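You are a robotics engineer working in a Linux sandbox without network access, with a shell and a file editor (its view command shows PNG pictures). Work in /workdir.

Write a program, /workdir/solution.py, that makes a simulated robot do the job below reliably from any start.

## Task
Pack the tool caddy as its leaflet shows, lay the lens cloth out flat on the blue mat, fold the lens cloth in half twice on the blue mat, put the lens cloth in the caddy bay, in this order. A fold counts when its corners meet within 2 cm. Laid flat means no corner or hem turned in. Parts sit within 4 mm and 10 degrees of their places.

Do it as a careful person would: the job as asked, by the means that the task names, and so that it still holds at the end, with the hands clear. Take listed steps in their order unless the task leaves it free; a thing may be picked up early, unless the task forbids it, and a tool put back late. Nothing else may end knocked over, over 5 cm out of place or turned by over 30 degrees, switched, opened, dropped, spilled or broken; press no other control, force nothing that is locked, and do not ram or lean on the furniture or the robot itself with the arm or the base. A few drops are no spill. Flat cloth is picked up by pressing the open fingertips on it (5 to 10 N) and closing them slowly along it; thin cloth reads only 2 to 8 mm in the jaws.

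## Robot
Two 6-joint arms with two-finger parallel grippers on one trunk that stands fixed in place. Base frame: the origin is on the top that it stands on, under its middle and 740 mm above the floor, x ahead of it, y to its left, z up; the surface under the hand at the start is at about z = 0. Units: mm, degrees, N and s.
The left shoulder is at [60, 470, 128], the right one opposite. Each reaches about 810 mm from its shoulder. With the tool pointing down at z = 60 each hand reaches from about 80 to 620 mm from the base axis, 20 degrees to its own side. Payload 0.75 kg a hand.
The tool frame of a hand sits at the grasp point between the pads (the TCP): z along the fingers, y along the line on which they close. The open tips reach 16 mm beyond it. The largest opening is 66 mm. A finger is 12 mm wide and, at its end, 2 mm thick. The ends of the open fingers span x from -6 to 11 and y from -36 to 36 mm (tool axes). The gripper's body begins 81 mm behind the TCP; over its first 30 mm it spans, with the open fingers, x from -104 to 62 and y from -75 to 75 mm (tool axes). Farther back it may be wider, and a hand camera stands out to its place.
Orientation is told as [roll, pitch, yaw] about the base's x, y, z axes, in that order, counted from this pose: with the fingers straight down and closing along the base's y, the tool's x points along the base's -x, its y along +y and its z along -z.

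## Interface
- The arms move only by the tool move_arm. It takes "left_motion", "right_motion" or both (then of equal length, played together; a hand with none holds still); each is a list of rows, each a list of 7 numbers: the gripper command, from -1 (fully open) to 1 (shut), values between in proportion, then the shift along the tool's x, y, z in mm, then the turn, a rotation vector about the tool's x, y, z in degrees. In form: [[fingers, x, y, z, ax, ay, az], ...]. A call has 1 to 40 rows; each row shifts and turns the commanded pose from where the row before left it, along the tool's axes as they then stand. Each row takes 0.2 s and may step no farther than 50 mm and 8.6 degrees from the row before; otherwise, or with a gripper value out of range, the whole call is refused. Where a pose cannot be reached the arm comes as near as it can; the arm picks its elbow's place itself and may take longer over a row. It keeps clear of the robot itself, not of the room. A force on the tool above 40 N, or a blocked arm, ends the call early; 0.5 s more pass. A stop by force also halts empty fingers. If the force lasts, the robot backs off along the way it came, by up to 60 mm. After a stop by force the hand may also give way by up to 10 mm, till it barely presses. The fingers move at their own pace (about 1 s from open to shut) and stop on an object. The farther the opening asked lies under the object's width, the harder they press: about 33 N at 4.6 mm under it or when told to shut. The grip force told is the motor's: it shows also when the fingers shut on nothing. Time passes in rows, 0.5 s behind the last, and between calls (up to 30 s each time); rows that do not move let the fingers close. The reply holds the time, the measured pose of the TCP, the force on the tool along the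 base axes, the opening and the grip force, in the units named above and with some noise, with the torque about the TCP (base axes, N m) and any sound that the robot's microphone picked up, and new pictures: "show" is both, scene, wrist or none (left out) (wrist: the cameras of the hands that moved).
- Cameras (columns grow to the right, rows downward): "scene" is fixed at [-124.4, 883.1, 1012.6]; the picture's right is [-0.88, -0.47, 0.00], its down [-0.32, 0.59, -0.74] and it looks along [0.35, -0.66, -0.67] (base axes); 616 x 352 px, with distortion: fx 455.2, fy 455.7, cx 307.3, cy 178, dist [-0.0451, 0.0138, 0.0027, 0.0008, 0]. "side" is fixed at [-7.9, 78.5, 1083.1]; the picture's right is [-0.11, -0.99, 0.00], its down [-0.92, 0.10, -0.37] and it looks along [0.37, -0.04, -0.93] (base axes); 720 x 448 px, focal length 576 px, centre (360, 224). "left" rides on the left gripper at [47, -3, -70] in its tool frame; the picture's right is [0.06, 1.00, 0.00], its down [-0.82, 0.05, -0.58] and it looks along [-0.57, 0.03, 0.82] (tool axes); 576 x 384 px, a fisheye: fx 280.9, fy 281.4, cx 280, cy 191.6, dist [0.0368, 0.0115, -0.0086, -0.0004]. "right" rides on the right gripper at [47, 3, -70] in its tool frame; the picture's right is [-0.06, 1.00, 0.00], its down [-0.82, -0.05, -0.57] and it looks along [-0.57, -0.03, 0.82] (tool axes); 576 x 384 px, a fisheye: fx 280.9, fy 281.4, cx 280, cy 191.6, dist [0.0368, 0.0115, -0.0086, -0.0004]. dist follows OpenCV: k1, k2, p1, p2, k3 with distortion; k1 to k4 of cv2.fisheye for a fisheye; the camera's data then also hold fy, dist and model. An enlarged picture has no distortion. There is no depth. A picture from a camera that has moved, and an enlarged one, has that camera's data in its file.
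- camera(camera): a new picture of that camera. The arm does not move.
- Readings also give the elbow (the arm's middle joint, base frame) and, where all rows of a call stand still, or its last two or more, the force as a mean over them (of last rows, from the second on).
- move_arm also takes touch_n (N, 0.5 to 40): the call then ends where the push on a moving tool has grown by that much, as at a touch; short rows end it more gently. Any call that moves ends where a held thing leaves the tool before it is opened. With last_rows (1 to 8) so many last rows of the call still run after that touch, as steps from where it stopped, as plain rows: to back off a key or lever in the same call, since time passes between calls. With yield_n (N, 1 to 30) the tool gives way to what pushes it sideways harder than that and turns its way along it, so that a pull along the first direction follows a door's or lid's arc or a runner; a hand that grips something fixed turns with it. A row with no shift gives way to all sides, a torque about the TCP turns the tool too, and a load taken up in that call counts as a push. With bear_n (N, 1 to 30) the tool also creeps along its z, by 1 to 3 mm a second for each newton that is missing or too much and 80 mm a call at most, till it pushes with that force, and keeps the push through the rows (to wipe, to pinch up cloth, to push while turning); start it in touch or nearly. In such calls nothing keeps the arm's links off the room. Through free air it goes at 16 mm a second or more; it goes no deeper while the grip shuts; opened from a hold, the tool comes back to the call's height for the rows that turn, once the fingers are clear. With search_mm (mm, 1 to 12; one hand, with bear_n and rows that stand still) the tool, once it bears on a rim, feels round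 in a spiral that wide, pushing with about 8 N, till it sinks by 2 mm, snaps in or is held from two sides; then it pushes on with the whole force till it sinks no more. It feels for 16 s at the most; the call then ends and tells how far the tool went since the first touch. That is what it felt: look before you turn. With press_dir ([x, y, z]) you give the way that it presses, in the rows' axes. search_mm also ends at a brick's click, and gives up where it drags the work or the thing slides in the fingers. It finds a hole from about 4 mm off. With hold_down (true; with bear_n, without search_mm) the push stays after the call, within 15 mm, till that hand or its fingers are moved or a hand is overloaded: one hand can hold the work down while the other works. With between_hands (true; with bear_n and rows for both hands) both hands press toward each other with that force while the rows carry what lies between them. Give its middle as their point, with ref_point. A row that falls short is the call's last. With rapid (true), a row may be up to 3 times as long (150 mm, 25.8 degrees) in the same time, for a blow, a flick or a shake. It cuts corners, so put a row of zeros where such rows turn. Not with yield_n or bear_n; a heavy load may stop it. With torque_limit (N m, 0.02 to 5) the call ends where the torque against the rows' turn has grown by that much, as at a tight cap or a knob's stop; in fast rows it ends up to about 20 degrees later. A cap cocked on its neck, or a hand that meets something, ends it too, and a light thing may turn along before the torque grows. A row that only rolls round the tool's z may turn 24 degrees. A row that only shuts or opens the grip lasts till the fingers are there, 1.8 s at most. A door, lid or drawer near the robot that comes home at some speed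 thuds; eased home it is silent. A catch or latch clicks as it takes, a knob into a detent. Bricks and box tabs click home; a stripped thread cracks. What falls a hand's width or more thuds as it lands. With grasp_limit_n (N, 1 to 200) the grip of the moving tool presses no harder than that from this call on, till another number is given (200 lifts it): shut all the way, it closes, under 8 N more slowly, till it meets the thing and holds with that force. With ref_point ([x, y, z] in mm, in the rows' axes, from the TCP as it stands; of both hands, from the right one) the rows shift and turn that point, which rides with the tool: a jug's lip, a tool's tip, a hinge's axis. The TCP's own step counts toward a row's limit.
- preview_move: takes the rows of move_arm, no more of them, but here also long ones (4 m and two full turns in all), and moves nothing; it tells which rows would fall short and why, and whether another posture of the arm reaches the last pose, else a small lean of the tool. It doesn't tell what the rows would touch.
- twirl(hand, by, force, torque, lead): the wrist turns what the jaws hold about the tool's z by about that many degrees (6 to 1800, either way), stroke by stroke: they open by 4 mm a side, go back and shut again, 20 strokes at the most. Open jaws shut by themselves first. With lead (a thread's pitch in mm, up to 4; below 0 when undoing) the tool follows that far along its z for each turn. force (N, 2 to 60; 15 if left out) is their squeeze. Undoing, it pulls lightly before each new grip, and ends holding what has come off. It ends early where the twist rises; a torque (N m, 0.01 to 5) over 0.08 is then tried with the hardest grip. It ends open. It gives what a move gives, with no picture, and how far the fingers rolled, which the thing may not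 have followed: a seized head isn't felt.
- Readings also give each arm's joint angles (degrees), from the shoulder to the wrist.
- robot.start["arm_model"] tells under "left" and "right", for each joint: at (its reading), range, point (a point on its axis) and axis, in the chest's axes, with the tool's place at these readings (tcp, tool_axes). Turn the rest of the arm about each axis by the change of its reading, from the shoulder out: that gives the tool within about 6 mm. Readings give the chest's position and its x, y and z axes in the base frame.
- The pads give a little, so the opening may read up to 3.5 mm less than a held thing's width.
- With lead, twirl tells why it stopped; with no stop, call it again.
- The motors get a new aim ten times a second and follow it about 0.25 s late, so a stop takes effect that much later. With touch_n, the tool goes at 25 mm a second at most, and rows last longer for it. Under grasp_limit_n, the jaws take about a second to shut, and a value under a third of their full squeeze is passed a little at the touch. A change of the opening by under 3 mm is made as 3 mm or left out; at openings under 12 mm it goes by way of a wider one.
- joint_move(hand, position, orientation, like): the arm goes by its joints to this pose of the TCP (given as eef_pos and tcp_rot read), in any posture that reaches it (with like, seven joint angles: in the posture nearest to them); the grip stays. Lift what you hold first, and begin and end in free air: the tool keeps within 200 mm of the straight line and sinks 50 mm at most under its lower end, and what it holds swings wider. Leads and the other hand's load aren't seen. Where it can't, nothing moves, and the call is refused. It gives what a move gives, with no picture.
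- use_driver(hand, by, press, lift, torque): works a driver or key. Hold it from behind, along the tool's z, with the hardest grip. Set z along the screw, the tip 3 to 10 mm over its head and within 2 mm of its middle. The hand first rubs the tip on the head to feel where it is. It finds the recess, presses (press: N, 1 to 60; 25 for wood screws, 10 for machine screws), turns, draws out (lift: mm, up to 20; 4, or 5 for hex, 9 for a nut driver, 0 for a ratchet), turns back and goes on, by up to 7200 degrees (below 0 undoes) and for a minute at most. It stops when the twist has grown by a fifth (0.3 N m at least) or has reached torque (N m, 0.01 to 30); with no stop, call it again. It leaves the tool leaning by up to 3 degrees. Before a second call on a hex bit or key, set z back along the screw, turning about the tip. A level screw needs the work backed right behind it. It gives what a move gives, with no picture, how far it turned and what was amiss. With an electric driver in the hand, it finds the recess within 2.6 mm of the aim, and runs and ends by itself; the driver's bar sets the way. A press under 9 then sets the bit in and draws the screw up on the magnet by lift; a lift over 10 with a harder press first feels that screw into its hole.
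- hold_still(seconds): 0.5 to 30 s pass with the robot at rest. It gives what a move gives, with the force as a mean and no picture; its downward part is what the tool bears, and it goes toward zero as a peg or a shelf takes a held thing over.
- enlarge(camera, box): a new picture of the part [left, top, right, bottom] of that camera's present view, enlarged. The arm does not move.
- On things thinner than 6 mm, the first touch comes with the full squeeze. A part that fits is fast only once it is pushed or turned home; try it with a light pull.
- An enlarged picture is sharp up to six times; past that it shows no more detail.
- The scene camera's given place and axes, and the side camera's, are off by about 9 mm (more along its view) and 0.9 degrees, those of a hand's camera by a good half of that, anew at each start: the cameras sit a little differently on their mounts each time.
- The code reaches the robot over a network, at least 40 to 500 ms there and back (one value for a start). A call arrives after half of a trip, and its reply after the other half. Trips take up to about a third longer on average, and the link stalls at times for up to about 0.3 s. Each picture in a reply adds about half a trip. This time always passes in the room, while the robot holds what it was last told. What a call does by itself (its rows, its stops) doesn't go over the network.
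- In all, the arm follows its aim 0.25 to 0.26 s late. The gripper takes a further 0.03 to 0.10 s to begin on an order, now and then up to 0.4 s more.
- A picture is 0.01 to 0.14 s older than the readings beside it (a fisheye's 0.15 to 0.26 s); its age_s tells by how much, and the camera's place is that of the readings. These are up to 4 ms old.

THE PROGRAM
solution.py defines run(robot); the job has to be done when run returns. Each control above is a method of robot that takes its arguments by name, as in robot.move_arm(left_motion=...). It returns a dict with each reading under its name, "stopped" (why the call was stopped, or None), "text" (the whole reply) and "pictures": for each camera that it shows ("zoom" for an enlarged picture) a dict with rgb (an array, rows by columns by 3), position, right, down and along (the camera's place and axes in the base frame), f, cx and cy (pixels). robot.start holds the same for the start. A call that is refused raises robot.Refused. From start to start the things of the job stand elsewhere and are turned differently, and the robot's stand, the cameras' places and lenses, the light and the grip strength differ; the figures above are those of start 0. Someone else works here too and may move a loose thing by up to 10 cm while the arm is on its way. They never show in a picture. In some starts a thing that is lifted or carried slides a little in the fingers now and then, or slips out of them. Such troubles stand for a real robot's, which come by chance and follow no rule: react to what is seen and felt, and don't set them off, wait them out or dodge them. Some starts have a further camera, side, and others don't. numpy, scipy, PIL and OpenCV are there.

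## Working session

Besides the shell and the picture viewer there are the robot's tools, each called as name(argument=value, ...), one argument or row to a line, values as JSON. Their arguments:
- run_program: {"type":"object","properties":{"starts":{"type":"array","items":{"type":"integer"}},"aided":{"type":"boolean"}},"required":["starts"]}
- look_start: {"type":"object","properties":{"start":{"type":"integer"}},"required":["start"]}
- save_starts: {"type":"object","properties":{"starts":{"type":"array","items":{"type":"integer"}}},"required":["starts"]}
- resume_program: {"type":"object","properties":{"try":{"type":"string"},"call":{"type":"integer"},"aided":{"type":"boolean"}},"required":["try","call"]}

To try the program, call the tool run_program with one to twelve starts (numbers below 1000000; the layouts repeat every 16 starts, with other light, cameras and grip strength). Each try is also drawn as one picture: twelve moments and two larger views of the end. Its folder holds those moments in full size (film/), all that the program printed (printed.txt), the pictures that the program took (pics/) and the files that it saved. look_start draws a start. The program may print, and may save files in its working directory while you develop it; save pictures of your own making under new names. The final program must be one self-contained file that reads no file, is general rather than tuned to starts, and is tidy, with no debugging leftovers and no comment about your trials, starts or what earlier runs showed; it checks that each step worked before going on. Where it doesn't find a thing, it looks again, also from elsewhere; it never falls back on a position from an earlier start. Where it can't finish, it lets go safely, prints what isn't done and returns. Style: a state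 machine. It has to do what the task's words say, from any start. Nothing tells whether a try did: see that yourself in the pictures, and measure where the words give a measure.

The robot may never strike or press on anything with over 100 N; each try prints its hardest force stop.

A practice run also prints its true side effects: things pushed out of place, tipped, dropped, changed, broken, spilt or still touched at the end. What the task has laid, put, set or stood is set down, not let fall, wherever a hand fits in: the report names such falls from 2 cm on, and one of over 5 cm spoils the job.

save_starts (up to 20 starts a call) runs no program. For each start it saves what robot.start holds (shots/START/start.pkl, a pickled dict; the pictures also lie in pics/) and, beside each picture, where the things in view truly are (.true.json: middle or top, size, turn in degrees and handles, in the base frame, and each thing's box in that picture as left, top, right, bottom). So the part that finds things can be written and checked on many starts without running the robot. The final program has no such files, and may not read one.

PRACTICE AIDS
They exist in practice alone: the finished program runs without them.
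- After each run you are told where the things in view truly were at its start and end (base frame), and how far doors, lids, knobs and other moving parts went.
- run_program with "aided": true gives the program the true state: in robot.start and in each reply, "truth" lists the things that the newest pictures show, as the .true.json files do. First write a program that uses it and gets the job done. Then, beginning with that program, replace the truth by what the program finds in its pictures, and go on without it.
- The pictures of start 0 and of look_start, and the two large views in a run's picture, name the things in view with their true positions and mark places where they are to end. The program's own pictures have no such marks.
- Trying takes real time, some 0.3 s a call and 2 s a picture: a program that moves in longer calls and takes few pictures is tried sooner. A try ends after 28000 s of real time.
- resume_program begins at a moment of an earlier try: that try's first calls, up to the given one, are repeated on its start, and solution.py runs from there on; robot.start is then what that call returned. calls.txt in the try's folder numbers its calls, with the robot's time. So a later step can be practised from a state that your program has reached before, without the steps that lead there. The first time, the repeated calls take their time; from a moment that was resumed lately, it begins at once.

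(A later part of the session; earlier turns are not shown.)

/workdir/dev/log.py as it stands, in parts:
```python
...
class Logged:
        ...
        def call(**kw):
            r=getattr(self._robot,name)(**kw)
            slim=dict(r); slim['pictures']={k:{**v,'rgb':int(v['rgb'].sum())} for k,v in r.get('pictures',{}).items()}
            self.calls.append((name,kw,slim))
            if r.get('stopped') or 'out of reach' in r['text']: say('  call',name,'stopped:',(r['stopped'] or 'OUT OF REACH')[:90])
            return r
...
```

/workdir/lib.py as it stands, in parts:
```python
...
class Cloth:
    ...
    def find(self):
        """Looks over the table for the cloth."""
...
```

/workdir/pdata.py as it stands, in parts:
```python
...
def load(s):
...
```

View /workdir/tmp/b.png

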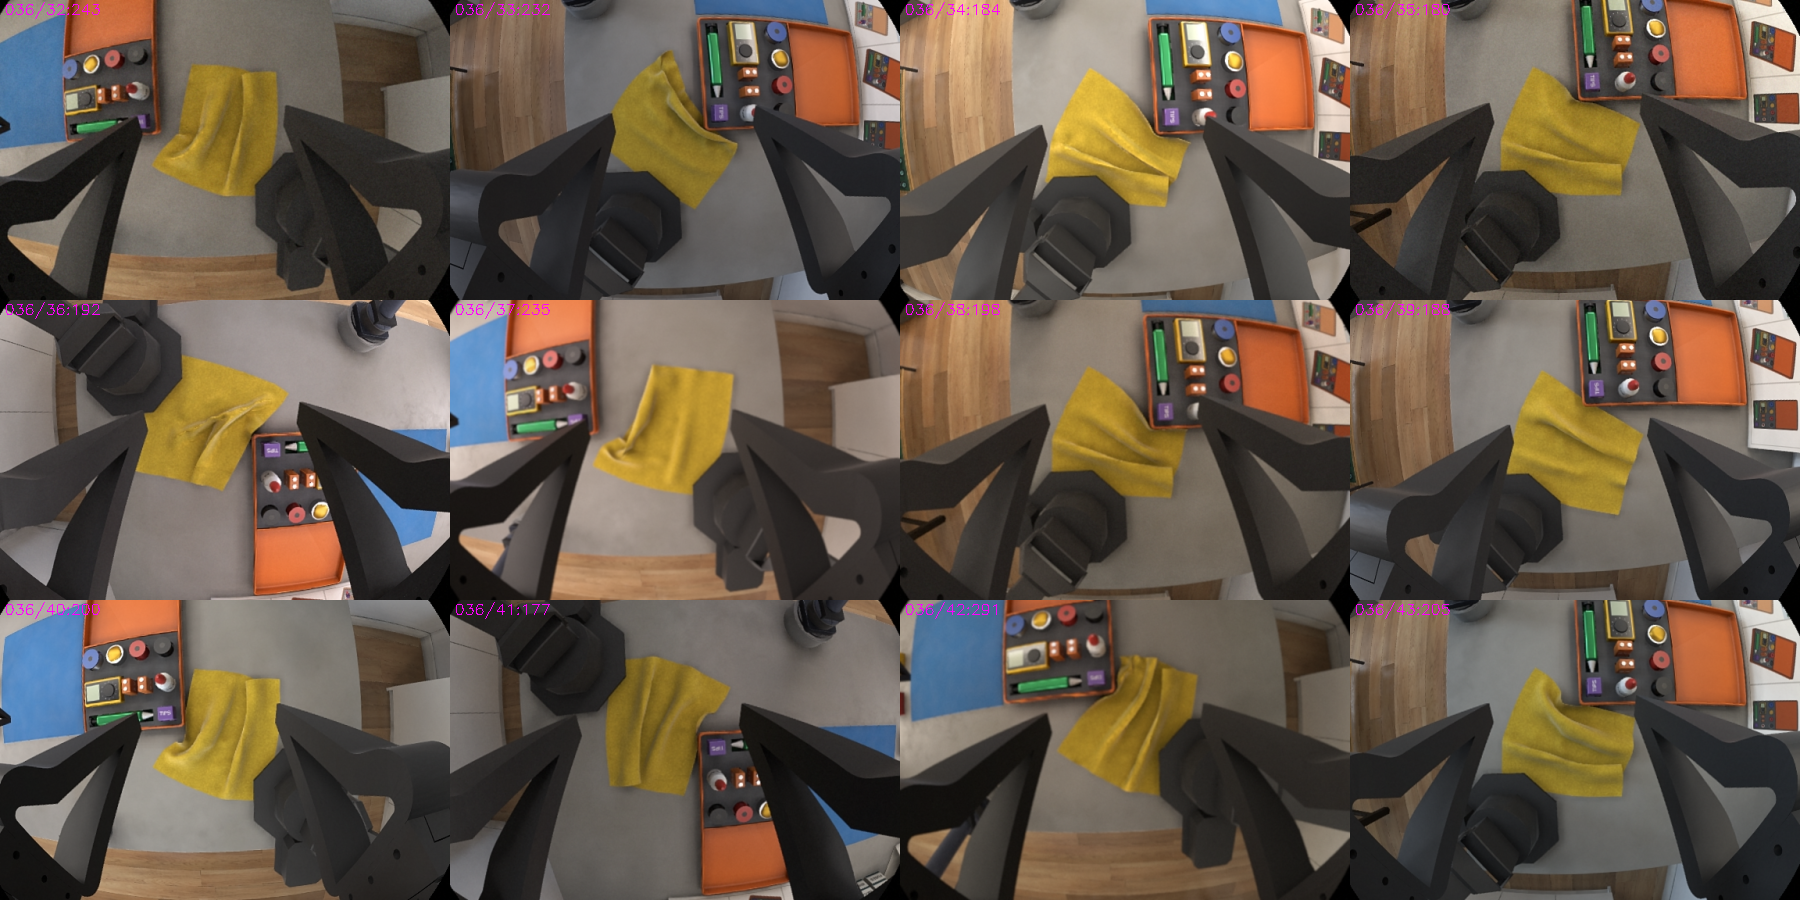

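View /workdir/tmp/a.png

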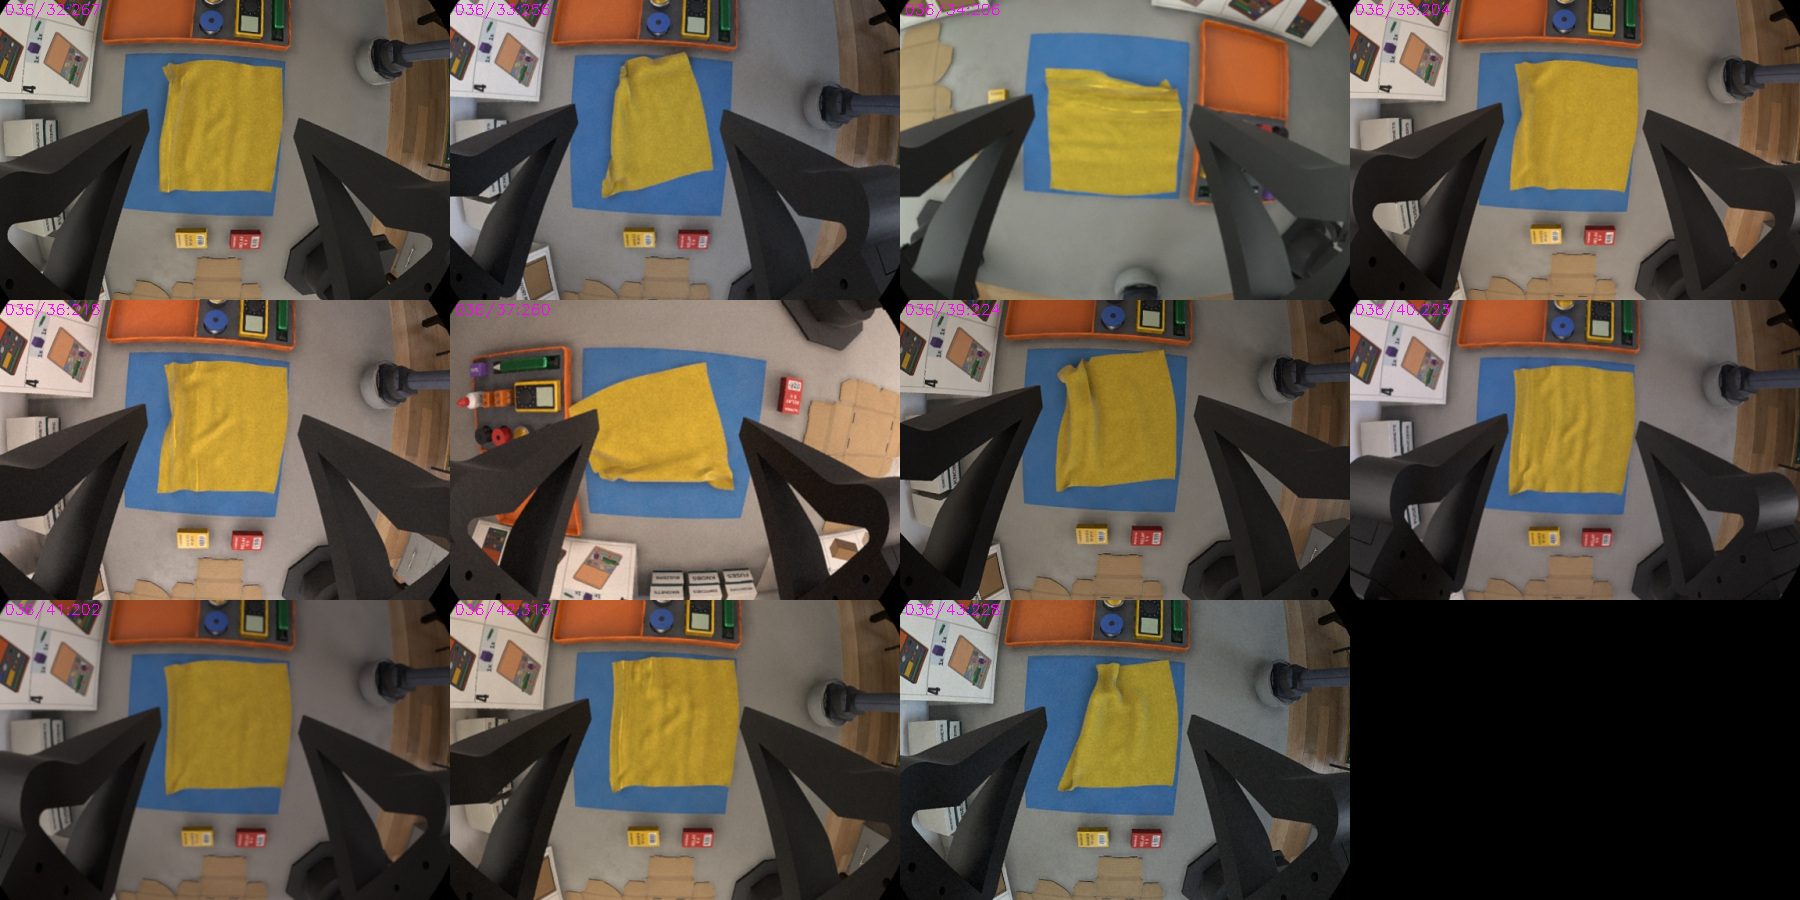

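```bash
cd /workdir && cat m.py | head -30; cat > z.py <<'E'
"""z.py cols size run:call ... -> crops round the yellow"""
import sys,subprocess,numpy as np,cv2,pickle,glob
from m import find
cols,size=int(sys.argv[1]),int(sys.argv[2]); T=[]
for a in sys.argv[3:]:
    im=cv2.imread(find(*a.split(':'))); h=cv2.cvtColor(im,cv2.COLOR_BGR2HSV)
    m=((h[...,0]>19)&(h[...,0]<34)&(h[...,1]>140)).astype(np.uint8); n,l,st,c=cv2.connectedComponentsWithStats(m); k=1+st[1:,4].argmax()
    x,y,w,hh=st[k,:4]; s=max(w,hh)*1.12
    M=np.array([[size/s,0,size/2-(x+w/2)*size/s],[0,size/s,size/2-(y+hh/2)*size/s]])
    t=cv2.warpAffine(im,M,(size,size),flags=cv2.INTER_CUBIC); g=np.median(im[l==k][:,2]); t=np.clip((t.astype(np.float32)/g-.35)*300,0,255).astype(np.uint8)
    cv2.putText(t,a[-10:],(2,12),0,.45,(255,0,255)); T.append(t)
T+=[T[0]*0]*(-len(T)%cols); cv2.imwrite('tmp/a.png',np.vstack([np.hstack(T[i:i+cols]) for i in range(0,len(T),cols)]))
E
```

```text
"""m.py cols width run:call[:cam] ... -> tmp/a.png"""
import sys,pic
L={}; ims=[]; lab=[]
for a in sys.argv[3:]:
    run,n,*cam=a.split(':')
    if run not in L: L[run]=pic.load(run)
    for c,p in L[run][1][int(n)-1][2]['pictures'].items():
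        if not cam or c.startswith(cam[0]): ims.append(pic.rgb(p)); lab.append(a.replace('_start','/'))
pic.sheet(ims,'tmp/a.png',int(sys.argv[1]),int(sys.argv[2]),lab)
```

```bash
cd /workdir && cat > z.py <<'E'
"""z.py cols size run:call[:cam] ... -> crops round the yellow, tmp/a.png"""
import sys,numpy as np,cv2,pic
cols,size=int(sys.argv[1]),int(sys.argv[2]); T=[]; L={}
for a in sys.argv[3:]:
    run,n,*cam=a.split(':')
    if run not in L: L[run]=pic.load(run)
    for c,p in L[run][1][int(n)-1][2]['pictures'].items():
        if cam and not c.startswith(cam[0]): continue
        im=np.ascontiguousarray(np.asarray(pic.rgb(p))[...,::-1]); h=cv2.cvtColor(im,cv2.COLOR_BGR2HSV)
        m=((h[...,0]>17)&(h[...,0]<36)&(h[...,1]>140)).astype(np.uint8); n,l,st,c=cv2.connectedComponentsWithStats(m); k=1+st[1:,4].argmax()
        x,y,w,hh=st[k,:4]; s=max(w,hh)*1.12
        M=np.array([[size/s,0,size/2-(x+w/2)*size/s],[0,size/s,size/2-(y+hh/2)*size/s]])
        t=cv2.warpAffine(im,M,(size,size),flags=cv2.INTER_CUBIC); g=np.median(im[l==k][:,2]); t=np.clip((t.astype(np.float32)/g-.35)*300,0,255).astype(np.uint8)
        cv2.putText(t,a.replace('_start','/'),(2,12),0,.45,(255,0,255)); T.append(t)
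T+=[T[0]*0]*(-len(T)%cols); cv2.imwrite('tmp/a.png',np.vstack([np.hstack(T[i:i+cols]) for i in range(0,len(T),cols)]))
E
python3 z.py 4 400 036_start32:267 036_start34:206 036_start35:204 036_start36:215 036_start39:224 036_start40:223 036_start41:202 036_start42:313
for s in 35 36; do grep -v why runs/036_start$s/say.txt | awk '/>> lay/{f=1} f' | awk '{print} /<< inspect/{n++; if(n==3)exit}' | cut -c1-160; done
```

```text
[191] >> lay
[192]     lead l 144,232,250 o1.7 F1,-7,3 r 145,17,249 o1.7 F2,10,3 | 
[193]     lead l 143,236,250 o1.9 F1,-10,3 r 144,15,248 o1.7 F2,14,3 | 
[194]     lead l 419,232,21 o1.9 F3,-3,0 r 425,17,21 o1.7 F-2,-1,-1 | 439,255,18 229,250,7 218,6,4 430,7,6 open 0.89 top 33
[197]     press l F-6,4,9 off [ 0.2 -4.   4.1] tilt [-0.5  0.1] r F-5,-6,9 off [2.6 4.6 2.1] tilt [ 0.8 -0.8]
[199]     lead l 427,234,47 o31.9 F-2,1,-1 r 433,16,47 o32.1 F5,6,1 | 457,255,3 229,250,6 219,6,4 454,10,3 open 0.93 top 22
[200] << lay  t=561 cpu=0.2
[200] >> inspect
[204]   overview area 0.963 in view 1.00 | true 456,254,3 228,249,6 219,5,4 454,9,3 open 0.93 top 22
[204] << inspect lacking 22.1 at 456,104,3 t=581 cpu=1.0
[204] >> smooth
[204]   plan 0 [('l', -1, 0)]
[206]     lead l 426,116,47 o0.0 F-3,2,-1 | 456,254,3 228,249,6 219,5,4 454,9,3 open 0.93 top 22
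[209] << smooth  t=597 cpu=0.1
[209] >> inspect
[213]   overview area 0.993 in view 1.00 | true 475,241,3 239,247,6 223,7,3 462,2,3 open 0.97 top 13
[213] << inspect lacking 13.8 at 457,-9,3 t=614 cpu=1.0
[213] >> smooth
[213]   plan 0 [('l', -1, 12)]
[216]     lead l 449,14,49 o0.0 F-3,4,-1 | 475,241,3 239,247,6 223,7,3 462,2,3 open 0.97 top 13
[219] << smooth  t=633 cpu=0.1
[219] >> inspect
[223]   overview area 1.017 in view 1.00 | true 476,240,3 239,247,7 222,6,3 465,-10,3 open 0.99 top 9
[223] << inspect lacking 7.2 at 233,247,3 t=651 cpu=0.9
[202] >> lay
[203]     lead l 145,235,250 o2.0 F2,-9,2 r 144,18,249 o1.7 F2,14,3 | 
[204]     lead l 144,238,250 o2.0 F2,-13,3 r 144,16,248 o1.7 F2,17,3 | 
[205]     lead l 417,234,21 o2.0 F2,-1,-1 r 426,18,20 o1.7 F3,4,0 | 435,260,7 227,244,6 220,1,4 433,11,7 open 0.88 top 33
[208]     press l F-6,4,6 off [ 0.9 -2.   1.3] tilt [-0.2 -0.3] r F-1,-1,13 off [-0.4  2.1  0.9] tilt [ 0.1 -0.4]
[210]     lead l 423,238,48 o32.6 F-1,0,-2 r 436,16,51 o32.6 F4,4,2 | 455,256,3 227,244,6 220,1,4 451,12,3 open 0.93 top 25
[211] << lay  t=588 cpu=0.2
[211] >> inspect
[215]   overview area 0.946 in view 1.00 | true 455,256,3 227,244,6 221,1,4 452,12,3 open 0.93 top 25
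[215] << inspect lacking 26.4 at 456,107,3 t=607 cpu=1.0
[215] >> smooth
[215]   plan 0 [('l', -1, 0)]
[217]     lead l 423,116,49 o0.0 F0,1,-1 | 455,256,3 227,244,6 221,1,4 452,12,3 open 0.93 top 25
[220] << smooth  t=623 cpu=0.1
[220] >> inspect
[222]   overview area 0.880 in view 1.00 | true 476,237,3 246,239,6 238,-1,4 455,13,3 open 0.86 top 25
[222] << inspect lacking 35.8 at 474,72,3 t=630 cpu=0.4
[222] >> smooth
[222]   plan 0 [('l', -1, 0)]
[225]     lead l 430,84,46 o0.0 F0,1,-2 | 476,237,3 246,239,6 238,-1,4 455,13,3 open 0.86 top 25
[228] << smooth  t=647 cpu=0.1
[228] >> inspect
[230]   overview area 0.821 in view 1.00 | true 476,237,3 268,224,6 259,-3,4 459,14,3 open 0.79 top 28
[230] << inspect lacking 49.6 at 492,-20,3 t=655 cpu=0.4
```

View /workdir/tmp/a.png

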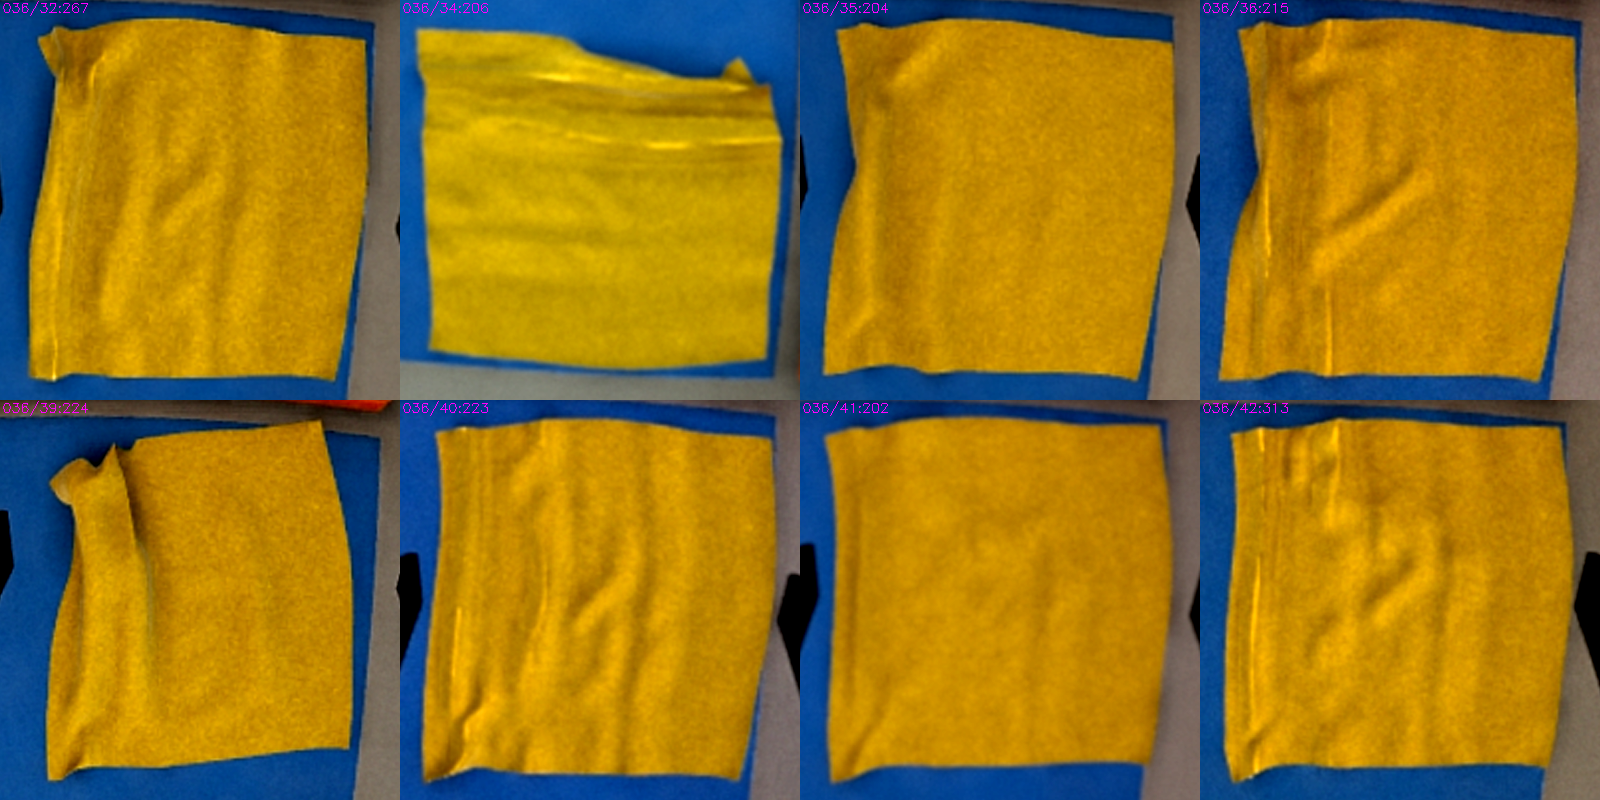

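```bash
cd /workdir && for s in 35 40 42; do echo == $s; grep -v why runs/036_start$s/say.txt | awk '/>> fold_once/{f=1} f' | grep -vE "press|>>|plan 0|pinch" | grep -vE "o1[12]\.[0-9] F" | sed 's/  */ /g; s/overview area/ov/; s/in view//; s/ F[-0-9,]*//g; s/call move_arm stopped: //; s/; the commanded.*//; s/ open.*//; s/ t=.*//' | cut -c1-150; done; grep -E "why|plan" runs/036_start41/say.txt | tail -12 | cut -c1-200
```

```text
== 35
[223] plan 1 [('r', 1, -8), ('l', 1, -16)]
[227] lead r 234,15,49 o37.2 l 448,3,50 o36.8 | 476,240,3 239,247,7 222,6,3 465,-10,3
[227] fitted [-2. 0.6] G28 aside -12
[227] fitted [ 2.3 -3.2] G28 aside 12
[232] lead r 235,34,15 o1.9 l 453,19,19 o1.9 | 478,236,3 242,247,6 223,34,14 460,19,17
[233] lead r 236,38,63 o1.9 l 453,36,65 o1.9 | 461,124,3 228,122,6 224,37,61 461,36,63
[234] lead r 230,102,14 o1.9 l 447,101,12 o1.9 | 460,124,3 227,122,6 218,100,12 455,100,11
[235] lead r 229,120,42 o25.8 l 447,120,46 o25.4 | 461,124,3 227,122,3 220,121,16 455,109,23
[243] lead r 228,108,50 o65.7 | 461,124,3 227,122,3 221,126,14 455,108,23
[243] plan Nonealse
[251] lead l 447,107,49 o65.9 | 461,124,3 227,122,3 221,127,14 462,121,14
[252] under 227,122,3 459,121,3
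[252] << fold_once
[255] ov 0.528  1.00 | true 461,125,3 227,123,3 221,128,14 462,122,14
[255] << check_first_fold shape 336,71 -0.3 [247.3 125.2]
[259] lead l 455,109,52 o40.9 r 454,20,53 o36.8 | 461,125,3 227,123,3 221,128,14 462,122,14
[259] fitted [1. 0.5] G25 aside 18
[259] fitted [1.5 4.5] G28 aside -12
[264] lead l 429,108,19 o0.6 r 436,27,23 o2.1 | 438,124,3 227,123,3 221,127,14 429,128,17
[265] lead l 455,110,49 o40.7 | 448,122,3 227,123,3 221,127,14 450,122,10
[265] fitted [-13. -3.4] G29 aside 18
[270] lead l 410,103,22 o1.9 | 415,122,15 227,123,3 221,127,14 413,120,34
[271] lead l 412,106,44 o1.9 r 411,24,43 o1.9 | 418,124,38 227,123,3 221,127,14 414,123,56
[273] lead l 237,103,20 o1.9 r 228,23,17 o1.9 | 246,118,13 227,123,3 222,133,10 240,119,32
[274] lead l 218,102,48 o25.4 r 208,23,44 o25.6 | 230,120,16 227,123,3 222,133,10 206,123,1
[283] lead l 227,103,52 o65.7 | 218,120,13 227,123,3 222,133,10 206,124,1
[290] lead l 223,24,52 o65.9 | 213,118,10 227,123,3 222,135,11 206,125,1
[291] under 217,128,4 210,10,4
[291] << fold_twice
[293] ov 0.272  1.00 | true 212,118,10 226,123,3 221,135,11 205,125,1
[293] << check_second_fold shape 268,69 0.1 [120.5 129.1]
[296] lead r 328,69,53 o25.6 | 212,118,10 226,123,3 221,135,11 205,125,1
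[296] fitted [-0.5 -0. ] G14 aside 0
[301] lead r 316,69,18 o2.1 | 220,123,12 226,123,3 224,137,11 209,126,1
[302] lead r 484,-191,19 o2.1 | 516,-79,19 514,-82,8 527,-82,15 512,-68,8
[304] << stow
[305] ov 0.274  1.00 | true 516,-79,19 514,-82,8 527,-82,16 512,-67,8
[306] << check_bay
== 40
[232] plan 1 [('r', 1, 0), ('l', -1, 16)]
[235] lead r 235,8,47 o37.0 l 442,17,51 o37.0 | 459,257,5 219,245,8 223,-1,4 457,8,3
[235] fitted [-1.5 2. ] G28 aside -12
[235] fitted [ 0. -4.] G28 aside 12
[240] lead r 233,28,18 o2.2 l 442,32,17 o2.0 | 460,254,4 220,245,8 222,27,17 450,32,25
[241] lead r 231,34,63 o2.2 l 438,32,63 o2.0 | 459,124,4 224,114,8 220,32,62 446,32,71
[242] lead r 233,95,13 o2.2 l 443,101,11 o2.0 | 459,124,6 223,114,7 222,93,12 452,100,19
[243] lead r 231,113,44 o26.0 l 441,118,45 o25.5 | 460,124,3 223,115,4 221,103,16 452,116,20
[252] lead r 232,100,53 o65.8 | 460,124,3 223,115,4 221,109,15 452,117,20
[252] plan Nonealse
[260] lead l 441,104,50 o65.8 | 461,124,3 223,115,4 221,109,15 459,115,13
[261] under 225,115,3 457,120,3
[261] << fold_once
[264] ov 0.524  1.00 | true 461,124,3 223,115,4 221,109,15 459,115,13
[264] << check_first_fold shape 337,57 1.4 [247.4 122.6]
[268] lead l 455,101,52 o40.8 r 454,11,52 o36.8 | 461,124,3 223,115,4 221,109,15 459,115,13
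[268] fitted [1. 1.5] G25 aside 18
[268] fitted [1.9 4.5] G28 aside -12
[273] lead l 428,102,19 o2.2 r 438,16,21 o9.0 | 430,119,25 225,109,4 227,100,15 430,117,26
[274] lead r 456,17,48 o37.0 | 431,119,25 225,109,4 227,100,15 430,117,27
[274] fitted [-8.5 0.8] G32 aside -12
[279] lead r 426,16,21 o8.0 | 431,119,26 225,109,4 227,101,15 431,117,28
[280] lead r 446,17,52 o41.0 | 431,119,26 225,109,4 227,101,15 431,117,28
[280] fitted [-11. -1.8] G36 aside -12
[285] lead r 409,15,21 o2.2 | 431,118,27 225,109,4 227,101,15 431,116,28
[286] lead l 412,99,41 o2.2 r 414,11,43 o2.2 | 414,116,46 225,109,4 227,101,15 414,114,48
[288] lead l 234,92,18 o2.2 r 238,2,17 o2.2 | 237,108,23 225,109,2 226,107,3 237,106,25
[289] lead l 217,93,48 o26.0 r 219,1,46 o25.8 | 211,102,20 225,109,3 227,106,8 202,101,7
[298] lead l 230,93,53 o66.0 | 203,102,12 225,109,3 226,107,6 201,101,2
[305] lead l 224,2,53 o66.0 | 202,100,12 225,109,4 226,106,6 199,98,1
[306] under 218,112,4 213,-7,4
[306] << fold_twice
[307] ov 0.270  1.00 | true 201,100,12 224,109,4 225,106,6 199,98,1
[307] << check_second_fold shape 269,47 4.0 [124.5 124.3]
[310] lead r 331,51,52 o25.8 | 201,100,12 224,109,4 225,106,6 199,98,1
[310] fitted [-0.5 -0. ] G14 aside 0
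[315] lead r 318,50,21 o0.0 | 200,100,12 224,109,4 225,106,6 198,98,1
[316] lead r 329,50,52 o26.0 | 200,100,12 224,109,4 225,106,6 198,98,1
[316] fitted [-2. -0.1] G18 aside 0
[321] lead r 312,49,19 o0.0 | 200,101,12 224,109,4 225,106,6 198,98,1
[322] lead r 326,50,53 o30.0 | 200,101,12 224,109,4 225,106,6 198,98,1
[322] fitted [0.5 0. ] G22 aside 0
[327] lead r 308,49,17 o2.8 | 201,111,14 218,110,3 216,108,5 189,100,1
[328] lead r 483,-197,18 o1.8 | 542,-83,19 536,-84,9 532,-85,12 518,-61,9
[330] << stow
[331] ov 0.265  1.00 | true 543,-82,18 536,-84,8 532,-85,11 518,-61,9
[332] << check_bay
== 42
[317] lead l 229,-49,51 o36.5 r 432,-34,49 o37.4 | 439,207,3 211,186,6 216,-59,4 447,-42,3
[317] fitted [-3. -0.1] G28 aside -12
[317] fitted [ 1.1 -3. ] G28 aside 12
[322] lead l 225,-33,21 o2.0 r 432,-18,23 o1.7 | 440,202,3 207,180,6 215,-32,16 445,-18,33
[323] lead l 217,-12,66 o2.0 r 424,-13,65 o1.7 | 440,91,3 209,70,6 208,-11,61 437,-13,75
[324] lead l 221,48,14 o2.0 r 428,66,13 o1.7 | 441,91,3 208,70,5 213,49,9 440,64,24
[325] lead l 221,66,48 o25.8 r 428,83,48 o26.4 | 441,91,3 208,70,4 211,51,13 443,77,13
[334] lead l 222,53,51 o65.8 | 441,91,3 208,70,4 207,61,14 442,76,15
[341] lead l 428,73,51 o65.5 | 442,91,3 208,70,4 207,60,14 444,72,8
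[342] under 220,68,3 436,89,3
[342] << fold_once
[344] ov 0.507  1.00 | true 441,91,3 207,70,4 206,60,14 443,72,8
[344] << check_first_fold shape 322,14 3.8 [243.8 120.9]
[347] lead l 434,67,54 o40.6 r 439,-23,48 o37.4 | 441,91,3 207,70,4 206,60,14 443,72,8
[347] fitted [3.7 4.8] G25 aside 18
[347] fitted [-0.8 -3.6] G28 aside -12
[352] lead l 412,69,17 o2.0 r 418,-27,19 o2.6 | 414,86,25 207,70,3 208,58,15 413,70,19
[353] lead l 393,64,39 o2.0 r 398,-26,41 o2.6 | 393,81,47 207,70,3 208,58,15 393,65,41
[355] lead l 222,52,16 o2.0 r 219,-45,17 o2.6 | 225,70,23 207,70,3 205,64,4 223,54,18
[356] lead l 204,52,46 o25.8 r 201,-43,46 o25.5 | 172,62,17 207,70,4 205,63,9 166,46,12
[365] lead l 215,52,53 o65.8 | 171,63,2 207,70,4 205,64,7 165,46,8
[373] lead l 213,-45,52 o66.1 | 167,59,3 207,70,4 205,64,7 165,46,8
[374] under 206,68,4 202,-51,4
[374] << fold_twice
[375] ov 0.289  1.00 | true 167,59,3 207,70,4 205,64,7 165,46,8
[375] << check_second_fold shape 239,6 8.3 [133. 124.4]
[378] lead r 305,16,53 o25.5 | 167,59,3 207,70,4 205,64,7 165,46,8
[378] fitted [-1.5 -0.2] G14 aside 0
[383] lead r 291,15,19 o3.5 | 170,63,3 207,70,4 205,65,7 168,49,7
[384] lead r 475,-242,16 o3.5 | 522,-110,10 527,-144,8 521,-145,10 509,-109,15
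[386] << stow
[387] ov 0.290  1.00 | true 522,-110,10 527,-144,8 521,-145,10 509,-108,15
[388] << check_bay
[202]   why left 1 room -36..40 -40..40 -40..40 -40..40 -40..40 -40..40 -40..40 -40..40 -40..40 -40..40 -40..40
[202]   why left -1 room -36..40 -40..40 -40..40 -40..40 -40..40 -40..40 -40..40 -40..40 -40..40 -40..40 -40..40
[202]   why pts 231,1,2 230,20,2 231,1,47 231,10,55 235,-78,90 224,19,85 224,51,64 224,89,30 224,109,11 224,121,11 224,127,15 224,127,45
[202]   why right 1 -36..-16 -36..-16 -40..-20 -40..24 -40..40 -40..32 -40..28 -40..20 -32..16 -32..4 -32..0 -40..0
[202]   why right -1 16..40 20..40 20..40 -24..40 -40..40 -32..40 -28..40 -20..40 -12..40 -4..40 0..40 4..40
[202]   why pts 439,23,2 438,41,2 439,23,47 439,31,55 443,-77,90 433,18,85 433,50,64 433,88,30 433,108,11 433,120,11 433,126,15 433,126,45
[202]   why right 1 room -36..40 -40..40 -40..40 -40..40 -40..40 -40..40 -40..40 -40..40 -40..40 -40..40 -40..40
[202]   why right -1 room -36..40 -40..40 -40..40 -40..40 -40..40 -40..40 -40..40 -40..40 -40..40 -40..40 -40..40
[202]   why pts 231,1,2 230,20,2 231,1,47 231,10,55 235,-78,90 224,19,85 224,51,64 224,89,30 224,109,11 224,121,11 224,127,15 224,127,45
[202]   why left 1 -36..-8 -36..-4 -40..-12 -40..40 -40..12 -40..32 -40..40 -40..40 -40..40 -40..40 -40..40 -40..40
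[202]   why left -1 8..40 8..40 12..40 -40..40 -8..40 -28..40 -40..40 -40..40 -40..40 -40..40 -40..40 -40..40
[202]   why pts 439,23,2 438,41,2 439,23,47 439,31,55 443,-77,90 433,18,85 433,50,64 433,88,30 433,108,11 433,120,11 433,126,15 433,126,45
```

```bash
cd /workdir
python3 m.py 4 1800 036_start42:352:l 036_start42:353:l 036_start42:355:l 036_start42:356:l 036_start42:352:r 036_start42:353:r 036_start42:355:r 036_start42:356:r 036_start40:286:l 036_start40:288:l 036_start40:289:l 036_start35:273:l
```

```text
(no output)
```

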